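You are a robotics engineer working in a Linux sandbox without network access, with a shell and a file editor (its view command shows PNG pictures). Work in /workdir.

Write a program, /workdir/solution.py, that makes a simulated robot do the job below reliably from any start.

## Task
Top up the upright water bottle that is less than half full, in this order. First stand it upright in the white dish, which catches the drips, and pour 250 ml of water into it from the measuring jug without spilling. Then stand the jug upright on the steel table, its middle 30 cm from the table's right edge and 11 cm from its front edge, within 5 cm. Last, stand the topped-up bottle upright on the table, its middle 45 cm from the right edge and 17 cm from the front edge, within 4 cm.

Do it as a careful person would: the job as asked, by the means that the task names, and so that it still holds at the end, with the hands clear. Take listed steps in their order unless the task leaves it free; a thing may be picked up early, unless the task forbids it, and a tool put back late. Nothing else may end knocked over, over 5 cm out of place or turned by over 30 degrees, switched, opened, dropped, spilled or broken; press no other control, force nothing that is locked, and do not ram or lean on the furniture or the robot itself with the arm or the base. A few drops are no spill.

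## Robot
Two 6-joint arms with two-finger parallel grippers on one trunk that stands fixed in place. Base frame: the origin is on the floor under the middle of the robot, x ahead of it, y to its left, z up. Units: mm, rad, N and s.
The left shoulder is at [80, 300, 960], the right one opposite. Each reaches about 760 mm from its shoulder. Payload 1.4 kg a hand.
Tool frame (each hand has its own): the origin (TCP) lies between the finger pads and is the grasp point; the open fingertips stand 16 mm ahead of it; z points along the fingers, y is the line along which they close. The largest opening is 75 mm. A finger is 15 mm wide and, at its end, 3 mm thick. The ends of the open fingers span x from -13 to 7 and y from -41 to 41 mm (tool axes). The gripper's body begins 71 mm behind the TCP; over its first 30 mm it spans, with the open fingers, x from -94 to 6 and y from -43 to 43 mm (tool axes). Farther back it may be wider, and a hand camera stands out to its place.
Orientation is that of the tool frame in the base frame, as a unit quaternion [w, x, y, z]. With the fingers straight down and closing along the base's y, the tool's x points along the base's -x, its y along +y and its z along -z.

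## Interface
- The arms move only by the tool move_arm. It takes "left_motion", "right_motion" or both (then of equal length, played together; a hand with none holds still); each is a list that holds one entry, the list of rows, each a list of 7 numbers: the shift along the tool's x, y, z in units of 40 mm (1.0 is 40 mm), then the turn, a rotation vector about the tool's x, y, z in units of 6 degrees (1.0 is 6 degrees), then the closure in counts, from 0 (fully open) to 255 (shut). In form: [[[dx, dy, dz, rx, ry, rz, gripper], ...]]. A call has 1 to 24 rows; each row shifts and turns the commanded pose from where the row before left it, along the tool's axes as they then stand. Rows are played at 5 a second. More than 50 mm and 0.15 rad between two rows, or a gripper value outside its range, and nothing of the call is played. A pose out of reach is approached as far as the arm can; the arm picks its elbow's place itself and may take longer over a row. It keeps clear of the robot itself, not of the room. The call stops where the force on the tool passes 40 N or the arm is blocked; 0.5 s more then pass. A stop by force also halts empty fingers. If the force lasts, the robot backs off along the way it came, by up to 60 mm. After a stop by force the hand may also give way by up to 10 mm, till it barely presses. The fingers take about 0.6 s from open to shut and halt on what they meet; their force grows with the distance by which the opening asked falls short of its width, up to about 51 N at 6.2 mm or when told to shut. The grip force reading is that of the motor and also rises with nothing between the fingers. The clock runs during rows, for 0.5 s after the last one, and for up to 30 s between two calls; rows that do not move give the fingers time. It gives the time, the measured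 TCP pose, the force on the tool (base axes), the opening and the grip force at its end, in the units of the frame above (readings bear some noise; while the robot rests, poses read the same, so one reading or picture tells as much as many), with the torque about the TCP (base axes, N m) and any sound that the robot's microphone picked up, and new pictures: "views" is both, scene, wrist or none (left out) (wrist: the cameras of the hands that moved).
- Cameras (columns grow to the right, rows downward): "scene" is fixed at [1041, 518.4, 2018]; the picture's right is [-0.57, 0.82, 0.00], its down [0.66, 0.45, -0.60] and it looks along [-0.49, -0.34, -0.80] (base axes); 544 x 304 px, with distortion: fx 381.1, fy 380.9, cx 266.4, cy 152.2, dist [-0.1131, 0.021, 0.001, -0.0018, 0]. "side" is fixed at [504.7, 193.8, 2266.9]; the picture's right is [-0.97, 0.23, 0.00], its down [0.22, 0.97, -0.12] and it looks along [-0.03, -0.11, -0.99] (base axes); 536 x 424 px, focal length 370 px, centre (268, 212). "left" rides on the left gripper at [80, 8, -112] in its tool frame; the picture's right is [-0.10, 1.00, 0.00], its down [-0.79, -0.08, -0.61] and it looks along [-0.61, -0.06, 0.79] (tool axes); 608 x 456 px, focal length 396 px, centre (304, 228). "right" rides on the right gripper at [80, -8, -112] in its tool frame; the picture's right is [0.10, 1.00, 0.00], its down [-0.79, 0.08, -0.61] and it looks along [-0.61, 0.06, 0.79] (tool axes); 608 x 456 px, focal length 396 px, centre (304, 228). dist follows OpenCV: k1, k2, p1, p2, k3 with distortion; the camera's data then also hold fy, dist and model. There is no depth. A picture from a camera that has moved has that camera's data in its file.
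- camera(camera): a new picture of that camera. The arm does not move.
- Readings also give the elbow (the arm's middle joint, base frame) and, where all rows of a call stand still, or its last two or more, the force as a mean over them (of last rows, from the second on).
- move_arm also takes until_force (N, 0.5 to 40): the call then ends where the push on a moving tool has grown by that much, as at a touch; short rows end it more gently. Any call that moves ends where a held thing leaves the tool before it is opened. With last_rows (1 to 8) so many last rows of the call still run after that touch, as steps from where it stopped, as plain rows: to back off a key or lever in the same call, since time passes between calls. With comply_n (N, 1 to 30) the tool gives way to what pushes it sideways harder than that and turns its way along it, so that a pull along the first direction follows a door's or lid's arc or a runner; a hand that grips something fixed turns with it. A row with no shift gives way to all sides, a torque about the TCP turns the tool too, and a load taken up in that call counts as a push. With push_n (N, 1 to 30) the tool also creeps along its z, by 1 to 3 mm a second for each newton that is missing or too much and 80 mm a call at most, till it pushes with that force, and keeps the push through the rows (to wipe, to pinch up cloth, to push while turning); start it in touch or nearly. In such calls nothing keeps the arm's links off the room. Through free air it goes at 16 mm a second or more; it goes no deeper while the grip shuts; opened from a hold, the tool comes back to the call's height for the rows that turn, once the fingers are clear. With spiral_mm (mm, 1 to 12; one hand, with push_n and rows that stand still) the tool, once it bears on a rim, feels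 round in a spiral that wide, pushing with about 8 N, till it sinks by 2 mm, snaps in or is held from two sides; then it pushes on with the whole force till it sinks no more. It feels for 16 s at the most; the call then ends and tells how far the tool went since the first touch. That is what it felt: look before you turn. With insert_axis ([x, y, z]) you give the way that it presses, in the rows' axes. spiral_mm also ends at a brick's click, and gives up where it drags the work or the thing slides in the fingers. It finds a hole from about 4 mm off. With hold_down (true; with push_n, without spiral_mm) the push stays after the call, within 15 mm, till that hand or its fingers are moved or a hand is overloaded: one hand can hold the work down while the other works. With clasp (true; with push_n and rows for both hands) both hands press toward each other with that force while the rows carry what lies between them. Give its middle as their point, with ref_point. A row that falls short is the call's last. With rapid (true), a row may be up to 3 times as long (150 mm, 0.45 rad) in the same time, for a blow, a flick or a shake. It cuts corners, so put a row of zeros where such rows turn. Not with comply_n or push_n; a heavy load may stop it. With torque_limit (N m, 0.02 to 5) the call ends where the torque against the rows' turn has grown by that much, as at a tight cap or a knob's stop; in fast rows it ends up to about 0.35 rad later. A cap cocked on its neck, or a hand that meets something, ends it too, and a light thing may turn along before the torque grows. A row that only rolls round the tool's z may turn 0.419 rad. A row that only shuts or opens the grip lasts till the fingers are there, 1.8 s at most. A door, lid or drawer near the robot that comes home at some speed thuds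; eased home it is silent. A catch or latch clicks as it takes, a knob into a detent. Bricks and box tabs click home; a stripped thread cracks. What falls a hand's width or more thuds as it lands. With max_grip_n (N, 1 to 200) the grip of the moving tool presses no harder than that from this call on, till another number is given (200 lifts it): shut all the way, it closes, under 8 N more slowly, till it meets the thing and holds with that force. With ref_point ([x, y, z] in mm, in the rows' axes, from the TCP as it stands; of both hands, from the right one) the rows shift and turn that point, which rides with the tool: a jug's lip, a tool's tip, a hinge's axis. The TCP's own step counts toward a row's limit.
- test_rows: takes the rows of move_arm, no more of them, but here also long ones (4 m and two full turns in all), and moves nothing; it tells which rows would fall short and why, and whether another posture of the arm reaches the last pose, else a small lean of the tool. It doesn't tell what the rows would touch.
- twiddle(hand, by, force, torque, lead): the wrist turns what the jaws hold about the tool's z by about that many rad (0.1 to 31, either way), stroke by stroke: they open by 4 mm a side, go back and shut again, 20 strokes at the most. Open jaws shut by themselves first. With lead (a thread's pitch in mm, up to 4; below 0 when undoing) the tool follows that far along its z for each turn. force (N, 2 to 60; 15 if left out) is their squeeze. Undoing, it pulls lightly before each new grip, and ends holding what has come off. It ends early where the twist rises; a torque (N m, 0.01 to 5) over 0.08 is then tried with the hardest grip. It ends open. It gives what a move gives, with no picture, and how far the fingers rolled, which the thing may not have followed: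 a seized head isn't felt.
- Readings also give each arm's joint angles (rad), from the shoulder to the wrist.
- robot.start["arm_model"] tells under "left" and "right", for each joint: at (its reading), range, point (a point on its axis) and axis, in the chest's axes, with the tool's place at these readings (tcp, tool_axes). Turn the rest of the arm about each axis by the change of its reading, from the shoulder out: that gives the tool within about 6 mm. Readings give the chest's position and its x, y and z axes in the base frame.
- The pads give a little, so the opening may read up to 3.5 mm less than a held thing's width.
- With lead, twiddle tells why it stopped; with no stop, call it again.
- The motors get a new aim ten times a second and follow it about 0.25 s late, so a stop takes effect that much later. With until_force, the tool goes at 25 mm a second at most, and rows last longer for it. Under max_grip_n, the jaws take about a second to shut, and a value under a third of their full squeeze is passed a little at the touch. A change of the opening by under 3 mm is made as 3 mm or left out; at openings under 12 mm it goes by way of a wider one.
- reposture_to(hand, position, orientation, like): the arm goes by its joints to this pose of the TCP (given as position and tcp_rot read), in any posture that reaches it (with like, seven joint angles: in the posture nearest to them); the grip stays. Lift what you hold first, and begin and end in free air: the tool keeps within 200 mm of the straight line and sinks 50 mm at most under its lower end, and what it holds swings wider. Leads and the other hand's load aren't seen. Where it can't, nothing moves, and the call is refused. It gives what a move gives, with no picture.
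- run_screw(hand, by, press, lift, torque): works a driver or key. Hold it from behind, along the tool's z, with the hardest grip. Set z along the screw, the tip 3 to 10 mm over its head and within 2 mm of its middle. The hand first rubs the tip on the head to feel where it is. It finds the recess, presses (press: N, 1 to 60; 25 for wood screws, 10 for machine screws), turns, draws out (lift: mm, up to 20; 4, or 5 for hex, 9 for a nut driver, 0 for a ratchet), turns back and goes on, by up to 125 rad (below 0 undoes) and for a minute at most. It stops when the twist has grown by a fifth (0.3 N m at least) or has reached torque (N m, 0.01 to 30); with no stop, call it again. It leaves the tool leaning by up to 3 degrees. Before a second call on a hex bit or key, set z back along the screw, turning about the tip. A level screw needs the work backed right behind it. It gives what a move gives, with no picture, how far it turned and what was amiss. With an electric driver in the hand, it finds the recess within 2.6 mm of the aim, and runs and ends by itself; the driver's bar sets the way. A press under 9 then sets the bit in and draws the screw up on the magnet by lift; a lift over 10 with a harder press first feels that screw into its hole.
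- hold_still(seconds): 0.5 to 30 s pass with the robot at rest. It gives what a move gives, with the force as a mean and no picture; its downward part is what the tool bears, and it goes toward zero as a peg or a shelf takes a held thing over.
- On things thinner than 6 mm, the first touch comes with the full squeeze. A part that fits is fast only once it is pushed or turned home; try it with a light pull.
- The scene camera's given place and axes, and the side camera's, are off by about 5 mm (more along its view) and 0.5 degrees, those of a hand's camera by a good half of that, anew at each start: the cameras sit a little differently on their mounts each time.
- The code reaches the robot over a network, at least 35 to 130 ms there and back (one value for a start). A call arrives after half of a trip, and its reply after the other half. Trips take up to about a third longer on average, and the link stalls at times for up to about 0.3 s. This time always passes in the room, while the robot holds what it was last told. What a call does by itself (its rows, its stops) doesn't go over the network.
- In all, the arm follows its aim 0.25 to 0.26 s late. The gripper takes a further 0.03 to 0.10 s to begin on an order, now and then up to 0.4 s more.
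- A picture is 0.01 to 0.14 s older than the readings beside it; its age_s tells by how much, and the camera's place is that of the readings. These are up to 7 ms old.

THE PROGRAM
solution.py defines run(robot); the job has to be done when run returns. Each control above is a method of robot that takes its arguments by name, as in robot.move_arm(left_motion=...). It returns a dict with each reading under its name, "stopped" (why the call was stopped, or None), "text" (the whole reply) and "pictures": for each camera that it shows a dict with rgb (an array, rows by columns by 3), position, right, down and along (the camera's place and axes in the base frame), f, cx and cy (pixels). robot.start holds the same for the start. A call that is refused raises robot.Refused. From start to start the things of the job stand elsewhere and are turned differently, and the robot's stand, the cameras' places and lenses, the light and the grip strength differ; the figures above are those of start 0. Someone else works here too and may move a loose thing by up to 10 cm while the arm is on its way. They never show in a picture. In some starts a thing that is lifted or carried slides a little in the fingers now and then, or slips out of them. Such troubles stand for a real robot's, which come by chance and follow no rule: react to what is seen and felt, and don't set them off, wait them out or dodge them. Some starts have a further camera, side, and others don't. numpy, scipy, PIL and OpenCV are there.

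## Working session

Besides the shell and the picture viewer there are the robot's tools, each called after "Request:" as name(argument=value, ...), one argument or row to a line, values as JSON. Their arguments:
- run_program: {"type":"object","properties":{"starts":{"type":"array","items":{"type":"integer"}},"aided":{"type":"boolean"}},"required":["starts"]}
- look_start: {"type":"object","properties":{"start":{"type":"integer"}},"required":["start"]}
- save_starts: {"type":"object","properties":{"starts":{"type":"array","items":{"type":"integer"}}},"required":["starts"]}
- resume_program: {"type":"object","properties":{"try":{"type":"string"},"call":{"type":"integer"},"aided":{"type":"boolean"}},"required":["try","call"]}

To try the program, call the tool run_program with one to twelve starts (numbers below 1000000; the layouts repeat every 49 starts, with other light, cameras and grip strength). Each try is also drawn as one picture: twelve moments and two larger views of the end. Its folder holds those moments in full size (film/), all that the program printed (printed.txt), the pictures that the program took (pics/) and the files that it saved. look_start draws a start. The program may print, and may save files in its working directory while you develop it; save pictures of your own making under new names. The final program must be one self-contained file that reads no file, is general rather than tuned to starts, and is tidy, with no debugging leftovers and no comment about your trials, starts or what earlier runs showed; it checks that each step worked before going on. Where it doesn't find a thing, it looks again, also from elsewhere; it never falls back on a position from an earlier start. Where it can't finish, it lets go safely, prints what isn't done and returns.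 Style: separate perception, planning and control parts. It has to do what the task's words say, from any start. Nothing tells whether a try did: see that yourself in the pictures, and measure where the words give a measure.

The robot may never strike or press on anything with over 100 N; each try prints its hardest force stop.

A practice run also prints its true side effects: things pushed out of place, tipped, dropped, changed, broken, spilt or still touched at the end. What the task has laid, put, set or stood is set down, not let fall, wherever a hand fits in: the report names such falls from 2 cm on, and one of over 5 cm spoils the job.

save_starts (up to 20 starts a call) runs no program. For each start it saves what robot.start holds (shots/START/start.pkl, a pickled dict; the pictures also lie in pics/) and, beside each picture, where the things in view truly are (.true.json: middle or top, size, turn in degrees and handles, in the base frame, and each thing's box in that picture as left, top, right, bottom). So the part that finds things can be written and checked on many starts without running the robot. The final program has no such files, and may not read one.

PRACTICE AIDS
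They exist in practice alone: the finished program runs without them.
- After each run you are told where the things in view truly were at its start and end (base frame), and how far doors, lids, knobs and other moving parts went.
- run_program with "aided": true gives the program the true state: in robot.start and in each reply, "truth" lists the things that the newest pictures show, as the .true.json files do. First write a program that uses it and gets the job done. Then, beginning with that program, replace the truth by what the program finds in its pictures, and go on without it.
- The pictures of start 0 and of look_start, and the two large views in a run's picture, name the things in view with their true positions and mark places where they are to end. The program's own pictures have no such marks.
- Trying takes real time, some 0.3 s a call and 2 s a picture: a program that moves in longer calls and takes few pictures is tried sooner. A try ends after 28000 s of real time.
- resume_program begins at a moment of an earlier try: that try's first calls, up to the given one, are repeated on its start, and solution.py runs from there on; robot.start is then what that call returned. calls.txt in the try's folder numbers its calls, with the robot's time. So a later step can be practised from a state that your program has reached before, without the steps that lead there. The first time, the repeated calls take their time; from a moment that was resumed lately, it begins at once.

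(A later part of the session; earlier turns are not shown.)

```bash
cd /workdir; cat src/00_head.py src/10_geometry.py src/20_shapes.py
```

```text
"""Tops up the part-filled water bottle with 250 ml from the measuring jug.

Perception fits the contours of the dish, the bottle, the jug and the table to the pictures of
the hand cameras, and one filter estimates their places together with the errors of both arms.
Planning picks views, grips, places and routes from that estimate. Control moves the soft arms,
pours by the water level seen in the bottle, and checks each step before it takes the next.
Units: mm, rad, N, s and ml.
"""
from collections import Counter, namedtuple

import cv2
import numpy as np
from scipy.linalg import block_diag
from scipy.spatial.transform import Rotation

HANDS = ("left", "right")
AMOUNT = 250.0
JUG_GOAL, JUG_LEEWAY = np.array([110.0, 300.0, 0.0]), 50.0  # from the table's front right corner
BOTTLE_GOAL, BOTTLE_LEEWAY = np.array([170.0, 450.0, 0.0]), 40.0
DISH_LEEWAY = 50.0
RANDOM = np.random.default_rng(0)


class Setback(Exception):
    """A step did not work out; the job looks again and plans anew."""


class Defeat(Setback):
    """A step did not work out, and another try could do harm."""


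# ======================================================================================
# Geometry (poses are 4 by 4 frames, or arrays of them)
# ======================================================================================

rad = np.radians
UP = np.array([0.0, 0.0, 1.0])


def norm(v):
    return np.sqrt(np.einsum("...c,...c->...", v, v))


def unit(v):
    v = np.asarray(v, float)
    return v / (norm(v)[..., None] + 1e-12)


def wrap(angle):
    return (angle + np.pi) % (2 * np.pi) - np.pi


def heading(angle):
    return np.stack([np.cos(angle), np.sin(angle), np.zeros(np.shape(angle))], -1)


def bearing(v):
    return np.arctan2(v[..., 1], v[..., 0])


def skew(v):
    return np.cross(np.eye(3), np.asarray(v)[..., None, :])


def rotation(vector):
    angle = norm(np.asarray(vector, float))[..., None, None]
    cross = skew(unit(vector))
    return np.eye(3) + np.sin(angle) * cross + (1 - np.cos(angle)) * cross @ cross


def nearest_rotation(matrix):
    u, _, vt = np.linalg.svd(matrix)
    return u @ vt


def pose(position=(0, 0, 0), axes=np.eye(3)):
    result = np.zeros(np.broadcast_shapes(np.shape(position)[:-1], np.shape(axes)[:-2]) + (4, 4))
    result[..., :3, :3], result[..., :3, 3], result[..., 3, 3] = axes, position, 1
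    return result


def origin(frame):
    return frame[..., :3, 3]


def inverse(frame):
    back = frame[..., :3, :3].swapaxes(-1, -2)
    return pose(-(back @ frame[..., :3, 3:])[..., 0], back)


def apply(frame, points):
    points = np.asarray(points, float)
    moved = np.atleast_2d(points) @ frame[..., :3, :3].swapaxes(-1, -2) + frame[..., None, :3, 3]
    return moved[..., 0, :] if points.ndim == 1 else moved


def shifted(frame, shift):
    return pose(origin(frame) + shift, frame[..., :3, :3])


def nudged(frame, step):
    """The frame after a shift (3 numbers) and a turn (3 numbers) along its own axes."""
    return frame @ pose(step[..., :3], rotation(step[..., 3:]))


def step_between(a, b):
    """The step for which nudged(a, step) is b."""
    change = inverse(a) @ b
    turn = Rotation.from_matrix(change[..., :3, :3].reshape(-1, 3, 3)).as_rotvec()
    return np.concatenate([origin(change), turn.reshape(origin(change).shape)], -1)


def line_between(a, b, count):
    """So many poses on the straight way from a to b, without a itself."""
    shares = np.arange(1, count + 1)[:, None] / count
    return nudged(a[..., None, :, :], step_between(a, b)[..., None, :] * shares)


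def adjoint(frame):
    """Turns a small step along the frame's own axes into one along the outer axes."""
    axes = frame[:3, :3]
    return np.block([[axes, skew(origin(frame)) @ axes], [np.zeros((3, 3)), axes]])


def standing(position, yaw=0.0):
    return pose(position, rotation(np.multiply.outer(yaw, UP)))


def yaw_of(frame):
    return bearing(frame[..., :3, 0])


def tilt_of(frame):
    return np.arccos(np.clip(frame[..., 2, 2], -1, 1))


def apart(a, b):
    """The level distance between two points."""
    return norm((a - b)[..., :2])


def tool_pose(position, azimuth, pitch):
    """A tool that points toward the azimuth, dips by the pitch and closes level."""
    return standing(position, azimuth) @ pose(axes=rotation(np.multiply.outer(pitch + np.pi / 2, (0, 1, 0))))


def combinations(*choices):
    """For each list of choices, its value in every combination with the others."""
    return [grid.ravel() for grid in np.meshgrid(*choices, indexing="ij")]


def lattice(xs, ys, zs=(0,)):
    return np.stack(combinations(xs, ys, zs), 1).astype(float)


def disc(radius, spacing):
    """The points of a level grid within a circle, the middle first."""
    steps = spacing * np.arange(-(radius // spacing), radius // spacing + 1)
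    points = lattice(steps, steps)
    return points[np.argsort(norm(points))[:(norm(points) < radius).sum()]]


def circle(radius, height, count):
    """Points of a level circle, with their outward directions."""
    outward = heading(np.arange(count) * 2 * np.pi / count)
    return outward * radius + UP * height, outward


def resampled(line, spacing):
    """Evenly spaced points of a polyline, with its directions there."""
    line = np.asarray(line, float)
    length = np.r_[0, np.cumsum(norm(np.diff(line, axis=0)))]
    at = np.linspace(0, length[-1], int(length[-1] / spacing) + 2)
    points = np.stack([np.interp(at, length, column) for column in line.T], 1)
    return points, unit(np.gradient(points, axis=0))


class Chain:
    """The joints of one arm. A posture is six joint angles."""
    JOINTS = [0, 1, 3, 4, 5, 6]
    STIFFNESS = np.array([80, 80, 80, 10, 10, 10]) * 1e3  # N mm for each rad
    LEAST_ELBOW = 0.5

    def __init__(self, model, chest):
        def column(key):
            return np.array(model[key], float)[self.JOINTS]

        self.zero = column("at")
        self.low, self.high = column("range").T
        self.low[2] = self.LEAST_ELBOW - 0.06
        self.points, self.axes = apply(chest, column("point")), unit(column("axis") @ chest[:3, :3].T)
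        self.tool = chest @ pose(model["tcp"], nearest_rotation(np.transpose(model["tool_axes"])))
        self.screws = np.zeros((6, 4, 4))
        self.screws[:, :3, :3], self.screws[:, :3, 3] = skew(self.axes), np.cross(self.points, self.axes)

    def forward(self, posture):
        """The tool's pose, and a point and the direction of each joint's axis."""
        angles = (posture - self.zero)[..., None, None]
        moves = np.eye(4) + np.sin(angles) * self.screws + (1 - np.cos(angles)) * (self.screws @ self.screws)
        for k in range(1, 6):
            moves[..., k, :, :] = moves[..., k - 1, :, :] @ moves[..., k, :, :]
        turns = moves[..., :3, :3]
        return (moves[..., 5, :, :] @ self.tool, (turns @ self.points[..., None])[..., 0] + origin(moves),
                (turns @ self.axes[..., None])[..., 0])

    def solve(self, tools):
        """The postures for these tool poses, joint ranges aside, and by how much they miss."""
        posture = np.broadcast_to([0, 0.4, 1.5, 0.2, np.pi / 2, 0], tools.shape[:-2] + (6,)).copy()
        wrist = apply(tools, (-43, 0, -200))
        turn = bearing(wrist - self.points[0]) - bearing(self.points[3] - self.points[0])
        posture[..., 0] = self.zero[0] + turn * self.axes[0, 2]
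        for count in range(12):
            tool, points, axes = self.forward(posture)
            twist = np.cross(tool[..., :3, :3], tools[..., :3, :3], axis=-2).sum(-1) / 2
            error = np.concatenate([origin(tools) - origin(tool), 200 * twist], -1)
            if norm(error).max() < 0.02:
                break
            rows = np.concatenate([np.cross(axes, origin(tool)[..., None, :] - points), 200 * axes], -1)
            rows[..., 2, :] *= (posture[..., 2:3] > self.LEAST_ELBOW) | (count < 8)
            step = np.linalg.solve(rows @ rows.swapaxes(-1, -2) + 25 * np.eye(6), rows @ error[..., None])[..., 0]
            posture += step / np.maximum(np.abs(step).max(-1, keepdims=True) / 0.6, 1)
            posture[..., 2] = np.maximum(posture[..., 2], self.LEAST_ELBOW)
        return posture, norm(error)

    def margin(self, posture):
        """How far a posture is from the joints' limits, and from having the wrist over the shoulder."""
        links = np.diff(self.points[:4], axis=0) @ (heading(self.zero[0]) + 1j * UP)
        bends = np.cumsum((posture - self.zero)[..., :3] * (0, 1, 1), -1)
        reach = (links * np.exp(-1j * bends)).real.sum(-1)
        return np.minimum(np.minimum(posture - self.low, self.high - posture).min(-1), (reach - 60) / 400)

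    def sag(self, posture, centre):
        """How far each joint gives way to 1 N that hangs at this point of the tool."""
        tool, points, axes = self.forward(posture)
        return np.cross(axes, origin(tool @ pose(centre))[..., None, :] - points)[..., 2] / self.STIFFNESS


# ======================================================================================
# Perception: the shapes of the things (origin in the middle of the foot, z up)
# ======================================================================================

EDGE, BRIGHT, BLUE, RIDGE, GLINT = range(5)  # how a contour shows in a picture


def labelled(points, normals, kind):
    """A contour: its points, their outward normals across the line of sight, and their kinds."""
    return points, normals, np.full(len(points), kind)


def curve_contour(eye, points, directions, outward, kind):
    normals = unit(np.cross(points - eye, directions))
    normals *= np.where((normals * outward).sum(1) < 0, -1, 1)[:, None]
    return labelled(points, normals, kind)


def ring_contour(eye, radius, height, count, kind):
    points, outward = circle(radius, height, count)
    return curve_contour(eye, points, np.cross(UP, outward), outward, kind)


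def joined(*contours):
    return [np.concatenate(column) for column in zip(*contours)]


def chosen(contour, keep):
    return [column[keep] for column in contour]


class Solid:
    """A body of revolution, given by (radius, height) pairs from the foot up."""
    HULL = ()  # upright cylinders (x, radius, bottom, top) that enclose the whole thing
    BLUENESS = (-0.6, 0.35)  # the range of log(blue / red) in its middle
    BESIDE = np.array([-8.0, -5.0, 5.0, 8.0])  # pixels outward of its contour, where no edge should be
    ROUND = True

    def __init__(self, profile, spacing):
        self.samples, directions = resampled(profile, spacing)
        self.slopes = -directions[:, 0] / np.maximum(directions[:, 1], 1e-3)
        self.axis = np.outer(np.linspace(0.1, 0.85, 12) * profile[-1][1], UP)
        self.skin = np.concatenate([circle(radius, height, radius // 7 + 1)[0] + (x, 0, 0)
                                    for x, radius, bottom, top in self.HULL
                                    for height in np.linspace(bottom, top, (top - bottom) // 70 + 2)])

    def radius_at(self, height):
        return np.interp(height, self.samples[:, 1], self.samples[:, 0], left=-99, right=-99)

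    def distance(self, points):
        x, radius, bottom, top = np.transpose(self.HULL)
        beside = np.hypot(points[..., :1] - x, points[..., 1:2]) - radius
        beyond = np.maximum(bottom - points[..., 2:], points[..., 2:] - top)
        return box_distance(np.stack([beside, beyond], -1)).min(-1)

    def covers(self, eye, points, margin, in_front=True):
        """Whether the lines of sight to the points pass through the body."""
        rays = points - eye
        radii, heights = self.samples.T
        rise = np.where(np.abs(rays[:, 2:]) < 1e-6, 1e-6, rays[:, 2:])
        nearest = -(rays[:, :2] @ eye[:2])[:, None] / (rays[:, :2] ** 2).sum(1, keepdims=True)
        reach = np.c_[(heights - eye[2]) / rise, nearest]
        limits = np.c_[np.broadcast_to(radii, (len(rays), len(radii))), self.radius_at(eye[2] + nearest * rise)]
        inside = (norm(eye[:2] + reach[..., None] * rays[:, None, :2]) < limits + margin) & (reach > 0)
        return (inside & (reach < 1) if in_front else inside).any(1)

    def silhouette(self, eye, kind):
        radii, heights = self.samples.T
        cosine = (radii - self.slopes * (eye[2] - heights)) / max(norm(eye[:2]), 1e-3)
        keep = np.tile(np.abs(cosine) < 1, 2)
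        half = np.arccos(np.clip(cosine, -1, 1))
        outward = heading(bearing(eye) + np.r_[half, -half])[:, :2]
        points = np.c_[outward * np.tile(radii, 2)[:, None], np.tile(heights, 2)][keep]
        return labelled(points, unit(np.c_[outward, np.tile(self.slopes, 2)])[keep], kind)

    def outer(self, eye, *contours):
        """Those contour points that stand against the background."""
        contour = joined(*contours)
        return chosen(contour, ~self.covers(eye, contour[0], -0.4, in_front=False))


def box_distance(excess):
    """The signed distance to a box, from how far a point lies outside it along each axis."""
    return norm(np.maximum(excess, 0)) + np.minimum(excess.max(-1), 0)


class Dish(Solid):
    HULL = [(0, 61, 0, 41)]
    FLOOR = np.array([0.0, 0.0, 4.0])
    RIM, SLANT = (57.0, 41.0), 0.2  # radius and height
    SLACK = 22.0  # between its wall and a bottle in its middle

    def __init__(self):
        super().__init__([(50.7, 0), (58.5, 38)], 5)

    def contours(self, eye):
        return joined(ring_contour(eye, 61.2, 40, 64, BRIGHT),
                      self.outer(eye, self.silhouette(eye, EDGE), ring_contour(eye, 50.7, 0, 28, EDGE)))


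class Bottle(Solid):
    HULL = [(0, 32, 0, 195), (0, 16, 195, 233)]
    BLUENESS, BESIDE = (0.05, 3), np.array([5.0, 8.0])
    MOUTH = np.array([0.0, 0.0, 232.5])
    WALL, EMPTY_WEIGHT = 0.6, 0.25

    def __init__(self):
        super().__init__([(28.3, 1.5), (31.7, 6.5), (31.9, 48), (31.6, 86), (31.2, 98), (29.6, 110),
                          (27.6, 122), (25.4, 134), (26.5, 146), (29.1, 158), (31.4, 170), (31.3, 182),
                          (28.5, 192), (22.5, 200), (17.6, 206), (12.2, 211), (12.9, 220), (12.6, 232)], 4)
        self.levels = np.arange(3.0, 232.0)
        self.volumes = np.cumsum(np.pi * (self.radius_at(self.levels) - self.WALL) ** 2) / 1000

    def volume(self, level):
        return np.interp(level, self.levels, self.volumes)

    def level(self, volume):
        return np.interp(volume, self.volumes, self.levels)

    def contours(self, eye):
        return self.outer(eye, self.silhouette(eye, BLUE), ring_contour(eye, 28.3, 1.2, 36, BLUE),
                          ring_contour(eye, 12.6, 232.5, 32, BLUE))


class BareJug(Solid):
    """The jug without its spout and handle, for as long as their direction is unknown."""
    HULL = [(0, 105, 0, 145)]
    HEIGHT, SLANT, SPOUT = 144.8, 0.0675, 0.0
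    RIM = (58.0, HEIGHT - 2)

    def __init__(self):
        super().__init__([(50.6, 1.7), (59.9, 139.3)], 7)
        angles = np.linspace(-np.pi, np.pi, 361)
        spout = self.SPOUT * np.exp(-np.abs(angles / 0.3) ** 1.93)
        rim = heading(angles) * (58.6 + spout)[:, None] + UP * self.HEIGHT
        self.rim, self.front_rim = resampled(rim, 4.5), resampled(rim[160:201], 4.5)
        heights = np.r_[8:112:7, 112:143:3][:, None]
        radii = 50.5 + self.SLANT * heights + spout * np.clip((heights - 122) / 22.8, 0, 1) ** 1.2
        self.wall = heading(angles) * radii[..., None] + UP * heights[..., None]
        self.wall_normals = unit(np.cross(np.gradient(self.wall, axis=1), np.gradient(self.wall, axis=0)))

    def contours(self, eye):
        points, directions = self.rim
        rim = curve_contour(eye, points, directions, points * (1, 1, 0), RIDGE)
        facing = (self.wall_normals * (self.wall - eye)).sum(-1)
        grazed = np.nonzero(facing[:, 1:] * facing[:, :-1] < 0)
        return joined(rim, self.outer(eye, labelled(self.wall[grazed], self.wall_normals[grazed], EDGE),
                                      ring_contour(eye, 50.6, 1.7, 48, EDGE)))


class Jug(BareJug):
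    """x points to the spout; the handle's bar stands on the other side."""
    HULL = [(0, 56, 0, 75), (0, 60, 75, 145), (60, 11, 125, 145), (-93, 12, 28, 136), (-72, 12, 122, 137)]
    SPOUT, ROUND = 11.6, False
    MIDDLE = np.array([-8.0, 0.0, 0.0])
    LIP = np.array([70.3, 0.0, BareJug.HEIGHT])
    FRONT = np.array([LIP, (58.7, 0, 122), (50.6, 0, 0)])  # the wall under the lip

    def __init__(self):
        super().__init__()
        self.bar = resampled([(-60, 0, 129.6), (-84.5, 0, 131), (-93, 0, 127.4), (-96.4, 0, 119), (-93, 0, 32)], 5)
        self.tilts = rad(np.arange(0, 96, 2))
        self.capacities = np.array([self._capacity(tilt) for tilt in self.tilts])

    def _capacity(self, tilt):
        x, z, _ = lattice(np.arange(-59, 60, 2), np.arange(5, 145, 2)).T
        widths = 2 * np.sqrt(np.maximum((47.4 + self.SLANT * z) ** 2 - x ** 2, 0))
        depths = (self.LIP[2] - z) * np.cos(tilt) - (self.LIP[0] - x) * np.sin(tilt)
        return (widths * np.clip(depths / 2 + 0.5, 0, 1)).sum() * 4 / 1000

    def capacity(self, tilt):
        """How much it holds at this tilt."""
        return np.interp(tilt, self.tilts, self.capacities)

    def brimming_tilt(self, volume):
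        return np.interp(-volume, -self.capacities, self.tilts)

    def bar_sides(self, eye):
        """The bar's middle line, the direction across it as seen, and the way to its contour."""
        points, directions = self.bar
        across = unit(np.cross(points - eye, directions))
        axes = np.array([5.6, 11.3, 5.6])
        return points, across, axes ** 2 * across / norm(axes * across)[..., None]

    def contours(self, eye):
        points, across, reach = self.bar_sides(eye)
        bar = joined(labelled(points + reach, across, EDGE), labelled(points - reach, -across, EDGE))
        return joined(super().contours(eye), chosen(bar, ~self.covers(eye, bar[0], 1)))


class TableTop:
    """The origin is the front right corner. The front edge and a seam near the right edge glint."""
    BESIDE, ROUND = Solid.BESIDE, False

    def __init__(self, width):
        lines = [((0, 0), (0, width), GLINT), ((0, 38), (250, 38), GLINT), ((0, 0), (210, 0), EDGE)]
        self.lines = [(*resampled(np.c_[(start, end), (0, 0)], 6), kind) for start, end, kind in lines]

    def contours(self, eye):
        return joined(*(curve_contour(eye, points, directions, np.cross(directions, UP), kind)
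                        for points, directions, kind in self.lines))


class Balls:
    """An arm or a thing, as far as it hides others."""

    def __init__(self, centres, radii):
        self.centres, self.radii = centres, radii

    def covers(self, eye, points, margin):
        return (self.sight_gaps(eye, points) < margin).any(-1)

    def sight_gaps(self, eye, points):
        """By how much each line of sight misses each ball."""
        rays, centres = (points - eye)[..., None, :], self.centres - eye[..., None, :]
        shares = np.clip((rays * centres).sum(-1) / norm(rays) ** 2, 0, 1)
        return norm(rays * shares[..., None] - centres) - self.radii


TABLE, CORNER = TableTop(1200), TableTop(250)
DISH, BOTTLE, JUG, BARE_JUG = Dish(), Bottle(), Jug(), BareJug()
WATER_WEIGHT = 0.00981  # N for each ml
```

```bash
cd /workdir; cat src/60_plan.py
```

```text
# ======================================================================================
# Planning: clearances, views, routes, grips and places
# ======================================================================================

LIFT = {"bottle": 62.0, "jug": 35.0}

Grip = namedtuple("Grip", "frame seat stand_off opening force widths")
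Grip.__doc__ = """The tool's poses in the thing's frame (to shut at, once shut, and to come from), the
opening to come with, the squeeze, and the range of openings that tell of a good hold."""


def unease(value, comfort):
    """0 where the value is comfortable, 1 where it is nil, and more below that."""
    return np.maximum(1 - value / comfort, 0) ** 2


def best_posture(cost, draws, width, size):
    """A search by random draws that close in on the best ones."""
    for spread in np.geomspace(width, width / 5, 7):
        best = draws[np.argsort(cost(draws))[:size // 12]]
        parents = np.repeat(best, 12, 0)
        strides = RANDOM.normal(size=(len(parents), 1)) * 0.3 * (RANDOM.permutation(parents) - parents)
        draws = np.r_[best, parents + strides + RANDOM.normal(size=parents.shape) * spread]
    return draws[np.argmin(cost(draws))]


class Room:
    """What one limb and its load have to keep clear of."""
    FURNITURE = np.array([  # boxes from the table's corner
        [(0, -600, -900), (900, 1400, 0)],  # the table
        [(-30, -600, 0), (900, -10, 60)], [(100, -600, 0), (900, 70, 900)],  # the pump and its post
        [(285, 480, 0), (900, 1400, 130)], [(340, 370, 0), (900, 1400, 130)],  # the heap of bottles
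        [(395, 0, 0), (900, 1400, 280)]])
    UNSEEN = np.array([[(-70, -60, 0), (400, 950, 240)]])
    TRUNK = np.array([[(-120, -370, 0), (130, 370, 1000)], [(-60, -60, 0), (60, 60, 2000)]])

    def __init__(self, world, limb, without=(), places=(), postures=None):
        """places are (thing, pose) pairs to come, postures those that the other limb will take.
        While a thing is missing, the hand keeps above all that may stand on the table."""
        self.limb, other = limb, world.other(limb)
        boxes = self.FURNITURE if all(thing.found for thing in world.loose) else np.r_[self.FURNITURE, self.UNSEEN]
        self.boxes = np.r_[boxes + world.table.spot, self.TRUNK]
        things = [(thing, thing.pose) for thing in world.loose
                  if thing.found and thing not in without and thing.holder is not limb]
        self.solids = [(thing.shape, inverse(frame)) for thing, frame in things + list(places)]
        postures = other.posture[None] if postures is None else postures
        balls = other.balls(postures)
        self.arm = Balls(balls.centres.reshape(-1, 3), np.tile(balls.radii, len(postures)))

    def distance(self, points, table=True):
        boxes = self.boxes if table else self.boxes[1:]
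        each = points[..., None, :]
        gaps = [box_distance(np.maximum(boxes[:, 0] - each, each - boxes[:, 1])).min(-1)]
        gaps += [shape.distance(apply(back, points)) for shape, back in self.solids]
        if len(self.arm.radii):
            gaps.append((pair_distances(points, self.arm.centres) - self.arm.radii).min(-1))
        return np.min(gaps, 0)

    def clearance(self, postures, opening=75.0, table=True):
        balls = self.limb.balls(postures, opening)
        return (self.distance(balls.centres, table) - balls.radii).min(-1)

    def load_clearance(self, thing, frames):
        return self.distance(apply(frames, thing.shape.skin), table=False).min(-1)

    def strain(self, tools, opening, weight=0.0, centre=np.zeros(3)):
        """0 for tool poses that are easily reached and free, 1 or more for those that can't be used.
        The grips are high enough to clear the table."""
        chain = self.limb.chain
        postures, misses = self.limb.solve(tools)
        margin = np.minimum(chain.margin(postures), chain.margin(postures + weight * chain.sag(postures, centre)))
        gaps = self.clearance(postures, opening, table=False)
        return np.minimum(misses / 2 + unease(margin, 0.2) + unease(gaps, 25), 10)


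def pair_distances(points, others):
    return np.sqrt(np.maximum(norm(points)[..., None] ** 2 + norm(others) ** 2 - 2 * points @ others.T, 0))


NOWHERE = np.zeros((0, 6))


def from_above(eyes):
    return 1.5 * unease(eyes[:, 2] - TABLE_HEIGHT, 380)


class Scout:
    """Plans where an empty hand goes to look, and by which route."""

    def __init__(self, world):
        self.world = world

    def view(self, room, sights, liking, shunned=()):
        """A posture from which the sets of points show large, unhidden and against the bare table.
        liking rates the camera's place; shunned are places that were of no use."""
        limb = room.limb

        def cost(postures):
            cameras = limb.camera(postures)
            eyes = origin(cameras)
            total = (3 * unease(room.clearance(postures), 70) + unease(limb.chain.margin(postures), 0.15)
                     + 0.1 * norm(postures - limb.posture))
            total += sum(self._sight_cost(room, cameras, points) for points in sights) / len(sights)
            total += sum(2 * unease(norm(eyes - eye), 200) for eye in shunned)
            return total + liking(eyes)

        best = best_posture(cost, self._aimed_postures(limb, np.concatenate(sights).mean(0)), 0.06, 360)
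        return limb.posture if cost(limb.posture[None])[0] < cost(best[None])[0] + 0.15 else best

    @staticmethod
    def _aimed_postures(limb, target):
        """Random postures that have the target in the clear part of the picture."""
        azimuths, dips, rolls, distances, offsets = RANDOM.uniform(
            (-1.6, 0.1, -2.1, 260, 0.1), (1.6, 1.4, 2.1, 560, 0.45), (2500, 5)).T
        sights = tool_pose(target, bearing(target - limb.shoulder) + azimuths, dips)
        cameras = (sights @ standing(np.outer(-distances, UP), rolls + np.pi / 2)
                   @ pose(axes=rotation(np.outer(offsets, (-1, 0, 0)))))
        postures, misses = limb.chain.solve(cameras @ inverse(limb.mount))
        return np.r_[[limb.posture], postures[(misses < 30) & (limb.chain.margin(postures) > -0.15)]]

    def _sight_cost(self, room, cameras, points):
        points = points[::max(len(points) // 20, 1)]
        eyes = origin(cameras)[:, None]
        inside = room.limb.lens.depth_in_view(apply(inverse(cameras), points))
        hidden = np.clip(1 - inside / 25, 0, 1) + np.maximum(-inside, 0) / 500
        blocked = np.clip(1 - room.arm.sight_gaps(eyes, points[::5]).min(-1) / 20, 0, 1)
        screened = sum(np.clip(1 - screen.sight_gaps(eyes, points).min(-1) / 15, 0, 1).mean(1)
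                       for screen in self._screens(points.mean(0)))
        rays = points - eyes
        behind = points + rays * ((points[:, 2] - TABLE_HEIGHT) / np.maximum(-rays[..., 2], 1))[..., None]
        x, y, _ = np.moveaxis(behind - self.world.table.spot, -1, 0)
        cluttered = np.clip(np.maximum.reduce([(x - 280) / 150, -y / 300, -x / 600, (y - 1300) / 300]), 0, 1)
        distance = norm(rays.mean(1))
        return (4 * hidden.mean(1) + 2 * blocked.mean(1) + 3 * screened + 0.8 * cluttered.mean(1)
                + distance / 400 + 4 * unease(distance, 260))

    def _screens(self, target):
        """The standing things that may hide a target."""
        return [Balls(apply(thing.pose, thing.shape.axis[::2]), thing.shape.radius_at(thing.shape.axis[::2, 2]))
                for thing in (self.world.bottle, self.world.jug)
                if thing.found and not thing.holder and apart(thing.spot, target) > 60]

    def route(self, room, start, goal, opening):
        """Postures that lead to the goal, straight or by one or two stops, or None."""
        def corners(stops):
            rows = np.c_[np.tile(start, (len(stops), 1)), stops, np.tile(goal, (len(stops), 1))]
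            return rows.reshape(len(stops), -1, 6)

        def clearances(stops, count):
            ways, shares = corners(stops)[:, :, None], np.linspace(0, 1, count)[:, None]
            return room.clearance(ways[:, :-1] + np.diff(ways, axis=1) * shares, opening).reshape(len(stops), -1)

        def cost(stops):
            ways = corners(stops)
            return (norm(np.diff(ways, axis=1)).sum(1) + 3 * (unease(clearances(stops, 9), 40) ** 2).sum(1)
                    + 10 * unease(room.limb.chain.margin(ways[:, 1:-1]), 0.1).sum(1))

        gaps = clearances(np.zeros((1, 0)), 50)[0]
        ends = min(gaps[0], gaps[-1])
        if gaps.min() > min(30, ends - 3):
            return goal[None]
        for count in (1, 2, 2):
            shares = RANDOM.uniform(size=(300, count, 1))
            scatter = RANDOM.normal(size=(300, count, 6)) * RANDOM.uniform(0.1, 0.6, (300, 1, 1))
            draws = (start + (goal - start) * np.sort(shares, 1) + scatter).reshape(300, -1)
            stops = best_posture(cost, draws, 0.15, 72)
            if clearances(stops[None], 25).min() > min(15, ends - 5):
                return corners(stops[None])[0, 1:]
        return None


class Handler:
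    """Plans how the things are gripped, slid, carried and put."""
    NECK_HEIGHT, NECK_PITCHES, NECK_TURNS = 224.0, rad([15, 5, -5]), rad(np.arange(-60, 61, 10))
    BAR, BAR_TURN = np.array([-94.6, 0.0, 93.0]), rad(-3.9)  # of the handle, and of the fingers that lie flat on it
    CENTRES = {"dish": np.zeros(3), "bottle": np.array([0.0, 0.0, 60.0]), "jug": np.array([0.0, 0.0, 45.0])}
    JUG_WEIGHT, SLIDING_LOAD, POUR_TILTS = 7.3, 1.5, rad([25, 45, 70])
    LIP_PLACES = (3, 12), (1.0, -4.0)  # by the flow, past the mouth's middle; a trickle curls back, a stream shoots on
    SPOUT_GAPS = rad([30, 45, 60]), (15.0, 10.0, 7.5)  # by the tilt, to the bottle; the arm strays most at first

    def __init__(self, world):
        self.world = world
        self.pourer = world.limbs["right"]
        frame = self._pinch(self.BAR, np.pi + self.BAR_TURN, rad(2.2), 1, rad(14)) @ pose((0, 0, 7))
        self.handle_grip = Grip(frame, frame, frame @ pose((0, 0, -80)), 42, 200, (6, 17))

    def room(self, limb, *without):
        return Room(self.world, limb, without, postures=NOWHERE)

    def _held_strain(self, room, thing, frames, grips, weight):
        return room.strain(frames @ grips, 25, weight, apply(inverse(grips), self.CENTRES[thing.name]))

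    @staticmethod
    def _pinch(point, outward, slant, side, pitch):
        """A tool that closes across a slanted wall, coming along it from one side."""
        lean = pose(axes=rotation((0, slant, 0)))
        return standing(point, outward) @ lean @ tool_pose((0, 0, 0), side * np.pi / 2, pitch)

    def _rim_pinches(self, shape, angles, sides, pitches):
        radius, height = shape.RIM
        points = heading(angles) * radius + np.outer(height - 5 * np.tan(pitches), UP)
        return self._pinch(points, angles, shape.SLANT, sides, pitches) @ pose((0, 0, 4))

    # ----- the dish

    def dish_stroke(self, spot):
        """The limb, the pinch of the rim and the end pose that best slide the dish to a spot. A far rim
        is pinched askew; the dish swings into line then, and is turned back on its way."""
        dish, options = self.world.dish, []
        angles, sides, pitches, skews = combinations(
            rad(np.arange(0, 360, 15)), (-1, 1), rad([39, 48, 58]), rad([0, 14, 28]))
        seats = self._rim_pinches(DISH, angles, sides, pitches)
        grips = pose(origin(seats), rotation(np.outer(sides * skews, UP)) @ seats[:, :3, :3])
        stand_offs = shifted(grips @ pose((0, 0, -25)), UP * 30)
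        swung, end = dish.pose @ grips @ inverse(seats), pose(spot)
        tools = [dish.pose @ stand_offs, dish.pose @ grips, line_between(swung, end, 2)[:, 0] @ seats,
                 end @ seats, end @ seats @ inverse(grips) @ stand_offs]
        for limb in self.world.limbs.values():
            room = self.room(limb, dish)
            strains = np.max([room.strain(each, 42) for each in tools], 0)
            costs = strains + 0.8 * skews + 0.1 * (pitches < rad(45)) + unease(room.load_clearance(dish, swung), 12)
            best = np.argmin(costs)
            options.append((costs[best], strains[best], limb, best))
        _, strain, limb, best = min(options, key=lambda option: option[0])
        if strain > 2:
            raise Setback("the dish is out of reach")
        return limb, Grip(grips[best], seats[best], stand_offs[best], 42, 20, (1, 14)), end

    # ----- the bottle

    def neck_grip(self, spot, weight):
        """The limb and the grip that best take the bottle to this spot."""
        bottle, options = self.world.bottle, []
        for limb in self.world.limbs.values():
            room = self.room(limb, bottle)
            for pitch in self.NECK_PITCHES:
                tools = self._neck_tools(limb, bottle.spot, pitch)
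                costs = self._neck_costs(room, bottle.spot, tools, weight)
                later = self._neck_costs(room, spot, self._neck_tools(limb, spot, pitch), weight)
                options.append((costs.min() + later.min() + 0.3 * (self.NECK_PITCHES[0] - pitch), limb,
                                inverse(bottle.pose) @ tools[np.argmin(costs)]))
        cost, limb, frame = min(options, key=lambda option: option[0])
        if cost > 8:
            raise Setback("the bottle or its place is out of reach")
        return limb, Grip(frame, frame, frame @ pose((0, 0, -80)), 75, 25, (18, 36))

    def _neck_tools(self, limb, spot, pitch):
        return tool_pose(spot + UP * self.NECK_HEIGHT, bearing(spot - limb.shoulder) + self.NECK_TURNS, pitch)

    def _neck_costs(self, room, spot, tools, weight):
        centres = apply(inverse(tools), spot + self.CENTRES["bottle"])
        azimuths = wrap(bearing(tools[:, :3, 2]) - bearing(spot - room.limb.shoulder))
        return (room.strain(tools, 75, weight, centres) + room.strain(tools @ pose((0, 0, -80)), 75)
                + 0.3 * room.strain(shifted(tools, UP * LIFT["bottle"]), 25, weight, centres) + 0.2 * azimuths ** 2)

    def bottle_pose(self, spot):
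        """The held bottle's upright pose at a spot, turned to suit the limb."""
        bottle = self.world.bottle
        limb, grip = bottle.holder, inverse(bottle.frame)
        frames = standing(spot, bearing(spot - limb.shoulder) + self.NECK_TURNS - bearing(grip[:3, 2]))
        return frames[np.argmin(self._neck_costs(self.room(limb, bottle), spot, frames @ grip, limb.weight))]

    # ----- the jug

    def handle_strain(self, frames, doubt=rad(4)):
        """How hard it is to lift the jug by its handle at these poses, if it may be turned by so much more."""
        room, grip, jug = self.room(self.pourer, self.world.jug), self.handle_grip, self.world.jug
        frames = frames[..., None, :, :] @ standing((0, 0, 0), np.array([-doubt, doubt]))
        return np.max([
            room.strain(frames @ grip.stand_off, grip.opening), room.strain(frames @ grip.frame, grip.opening),
            self._held_strain(room, jug, shifted(frames, UP * LIFT["jug"]), grip.frame, self.JUG_WEIGHT)], (0, -1))

    def jug_stroke(self):
        """A pinch of the rim, and the path on which it slides the jug so that the handle can be taken."""
        jug = self.world.jug
        room = self.room(self.pourer, jug)
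        angles, sides, pitches = combinations(rad(np.r_[-135:-30:15, 45:150:15]), (-1, 1), rad([15, 25, 40, 55]))
        grips = self._rim_pinches(JUG, angles, sides, pitches)
        strains = np.maximum(room.strain(jug.pose @ grips, 42), room.strain(jug.pose @ shifted(grips, UP * 55), 42))
        strains += 0.4 * (pitches < rad(20))
        usable = np.argsort(strains)[:np.clip((strains < 0.7).sum(), 1, 36)]
        grips, strains = grips[usable], strains[usable]

        paths, costs = self._jug_paths(room)
        totals = costs[:, None] + strains + 3 * self._held_strain(room, jug, paths[:, -1:], grips, self.SLIDING_LOAD)
        best = np.unravel_index(np.argsort(totals, None)[:80], totals.shape)
        paths, grips = paths[best[0]], grips[best[1]]
        tools = paths @ grips[:, None]
        strains = np.maximum(room.strain(tools, 10).max(1), room.strain(shifted(tools[:, -1], UP * 55), 42))
        pick = np.argmin(totals[best] + 3 * strains)
        if strains[pick] > 1 or norm(step_between(jug.pose, paths[pick, -1])) < 0.1:
            raise Setback("the jug can't be turned to the hand")
        return Grip(grips[pick], grips[pick], shifted(grips[pick], UP * 55), 42, 200, (1, 14)), paths[pick]

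    def _jug_paths(self, room):
        """Ways to slide and turn the standing jug, and how ill each brings its handle to the hand."""
        jug = self.world.jug
        toward = unit((self.pourer.shoulder - jug.spot) * (1, 1, 0))
        shifts = np.r_[np.outer((0, 40, 80), toward), [(0, -50, 0), (0, 50, 0), (50, 0, 0)]]
        picks, turns = combinations(np.arange(len(shifts)), rad(np.arange(-150, 151, 15)))
        shares = np.array([0.25, 0.5, 0.75, 1])
        paths = standing(jug.spot + shifts[picks, None] * shares[:, None], yaw_of(jug.pose) + np.outer(turns, shares))
        ends = paths[:, -1]
        left, tight = self.handle_strain(ends), self.handle_strain(ends, doubt=rad(20))
        askew = np.abs(wrap(yaw_of(ends) - bearing(origin(ends) - self.pourer.shoulder) - np.pi / 2))
        edge = origin(ends)[:, 0] - self.world.table.spot[0]
        return paths, (2 * np.minimum(left, 1) + 0.7 * np.minimum(tight, 1) + askew * np.where(left > 0.5, 1, 0.15)
                       + norm(shifts[picks]) / 200 + 0.05 * np.abs(turns)
                       + 2 * unease(room.load_clearance(jug, paths).min(1), 15)
                       + 2 * unease(edge - min(40, edge[0] - 25), 25))

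    def jug_pose(self):
        """The pose at the jug's goal that suits the arm and leaves room for the bottle."""
        world, jug = self.world, self.world.jug
        goal = world.table.spot + JUG_GOAL
        xs, ys, turns = combinations((-25, 0, 25), (-30, -15, 0, 15), rad(np.arange(45, 150, 15)))
        frames = standing(goal + np.c_[xs, ys, 0 * xs], bearing(goal - self.pourer.shoulder) + turns)
        frames = frames @ pose(-JUG.MIDDLE)
        room = Room(world, self.pourer, [jug], [(world.bottle, pose(world.table.spot + BOTTLE_GOAL))], NOWHERE)
        costs = (self.handle_strain(frames) + unease(room.load_clearance(jug, frames), 45) + np.hypot(xs, ys) / 60
                 + 0.1 * np.abs(turns - np.pi / 2))
        return frames[np.argmin(costs)]

    @classmethod
    def pouring_pose(cls, mouth, azimuth, tilt, flow=0.0, back=0.0):
        """The jug with its lip over the mouth, as low as is safely clear of the bottle, or so far back and up."""
        turn, ahead = rotation((0, tilt, 0)), np.interp(flow, *cls.LIP_PLACES)
        wall = (resampled(JUG.FRONT, 2)[0] - JUG.LIP) @ turn.T + (ahead, 0, 0)
        radii, heights = BOTTLE.samples.T
        squares = np.interp(tilt, *cls.SPOUT_GAPS) ** 2 - np.maximum(np.abs(wall[:, :1]) - radii, 0) ** 2
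        rise = (heights - BOTTLE.MOUTH[2] - wall[:, 2:] + np.sqrt(np.abs(squares)))[squares > 0].max()
        lip = mouth + (ahead - back) * heading(azimuth) + (rise + 0.6 * back) * UP
        return standing(lip, azimuth) @ pose(axes=turn) @ pose(-JUG.LIP)

    def pouring_azimuth(self, spot):
        """The direction in which the spout best points at a bottle on this spot, and the strain of that."""
        turns = rad(np.arange(45, 101, 11))
        azimuths, room = bearing(spot - self.pourer.shoulder) + turns, self.room(self.pourer, *self.world.loose)
        strains = np.max([
            self._held_strain(room, self.world.jug, self.pouring_pose(spot + BOTTLE.MOUTH, azimuths, tilt),
                              self.handle_grip.frame, self.JUG_WEIGHT - 2.5 * tilt) for tilt in self.POUR_TILTS], 0)
        best = np.argmin(strains + 0.1 * np.abs(turns - rad(78)))
        return azimuths[best], strains[best]

    # ----- what is carried

    def carry_route(self, thing, start, end):
        """Poses that take a held thing from start to end, by a detour where that is easier."""
        limb = thing.holder
        room, grip = Room(self.world, limb), inverse(thing.frame)
        if apart(origin(start), origin(end)) < 40:
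            return end[None]
        middle = line_between(start, end, 2)[0]
        detours = lattice((-100, -50, 0, 50), (-120, -60, 0, 60), (0, 50))
        vias = shifted(middle, detours)
        paths = np.concatenate([line_between(start, vias, 5), line_between(vias, end, 5)], 1)
        gaps = room.load_clearance(thing, paths)
        strains = self._held_strain(room, thing, paths, grip, limb.weight)
        best = np.argmin((unease(gaps, 20) + strains).sum(1) + norm(detours) / 100)
        if gaps[best].min() < min(0, gaps[best, 0], gaps[best, -1]) - 3:
            raise Setback(f"there is no free way for the {thing.name}")
        return paths[best]


class Layout:
    """Plans where the dish stands for pouring and at the end, and where the bottle has room beside it.
    The dish is moved only where that is needed, and ends within its leeway."""
    TOUCHING = 93.0  # between the middles of the dish and the bottle
    BOTHER = 0.3  # the cost of moving the dish, which grows each time

    def __init__(self, world, handler):
        self.world, self.handler = world, handler
        self.drawn, self.moves = np.zeros(3), 0  # how far the robot itself has moved the dish, and how often

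    def dish_spot(self, pouring, bottle_stays):
        """Where the dish should stand next, or None if it is best left where it is."""
        world, dish = self.world, self.world.dish
        spots = dish.spot + disc(160, 4)
        if bottle_stays:
            costs = self._home_costs(spots) + self._gap_costs(spots, world.bottle.spot[None])[:, 0]
        else:
            costs = self._end_costs(spots, world.table.spot + BOTTLE_GOAL + disc(BOTTLE_LEEWAY, 4)).min(1)
        if pouring:
            costs += self._pouring_costs(spots)
        room = self.handler.room(self.handler.pourer, dish)
        gaps = np.min([room.distance(dish.spot + share * (spots - dish.spot) + UP * 35, table=False)
                       for share in (0.35, 0.7, 1)], 0) - 61
        costs[1:] += (self.BOTHER * 1.5 ** self.moves + apart(spots, dish.spot) / 1000 + unease(gaps, 12)
                      + self._standing_costs(spots, world.limbs.values(), 700)
                      + unease(apart(spots, world.table.spot + JUG_GOAL) - 90, 70))[1:]
        best = np.argmin(costs)
        return spots[best] * (1, 1, 0) + UP * TABLE_HEIGHT if best else None

    def bottle_spot(self):
        """The bottle's best spot at its goal; a free one nearby for as long as the dish is in the way."""
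        world, bottle = self.world, self.world.bottle
        spots = world.table.spot + BOTTLE_GOAL + disc(130, 3)
        room = self.handler.room(self.handler.pourer, bottle, world.dish)
        limbs = [bottle.holder] if bottle.holder else world.limbs.values()
        costs = (self._end_costs(world.dish.spot[None], spots)[0] + self._standing_costs(spots, limbs, 730)
                 + 2 * unease(room.distance(spots + UP * 100, table=False) - 32, 25))
        return spots[np.argmin(costs)]

    def _standing_costs(self, spots, limbs, reach):
        """For spots near the table's edge or near the end of the limbs' reach."""
        distances = np.min([apart(spots, limb.shoulder) for limb in limbs], 0)
        return unease(reach - distances, 50) + 2 * unease(spots[:, 0] - self.world.table.spot[0] - 35, 25)

    def _pouring_costs(self, spots):
        shoulder, dish = self.handler.pourer.shoulder, self.world.dish.spot + DISH.FLOOR
        ways, toward = np.arange(160, -41, -10), unit((shoulder - dish) * (1, 1, 0))
        strains = [self.handler.pouring_azimuth(dish + way * toward)[1] for way in ways]
        return 2 * np.interp(apart(spots, shoulder) + 6, apart(dish, shoulder) - ways, strains)

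    def _home_costs(self, dishes):
        off = apart(dishes, self.world.dish.spot - self.drawn)
        return np.minimum(2 * unease(DISH_LEEWAY - off, 16), 3 + off / 100) + off / 1000

    def _gap_costs(self, dishes, bottles):
        return 3 * unease(pair_distances(dishes[:, :2], bottles[:, :2]) - self.TOUCHING, 16)

    def _end_costs(self, dishes, bottles):
        """How ill the job ends if the bottle is put on each spot while the dish stands on each. The dish
        may be moved back after that."""
        ends = self.world.dish.spot - self.drawn + disc(DISH_LEEWAY, 4)
        back = 1.5 * self.BOTHER + (self._home_costs(ends)[:, None] + self._gap_costs(ends, bottles)).min(0)
        off = apart(bottles, self.world.table.spot + BOTTLE_GOAL)
        goal_costs = np.where(off < BOTTLE_LEEWAY - 6, 2.5 * unease(BOTTLE_LEEWAY - off, 22), 6) + off / 200
        return goal_costs + self._gap_costs(dishes, bottles) + np.minimum(self._home_costs(dishes)[:, None], back)
```

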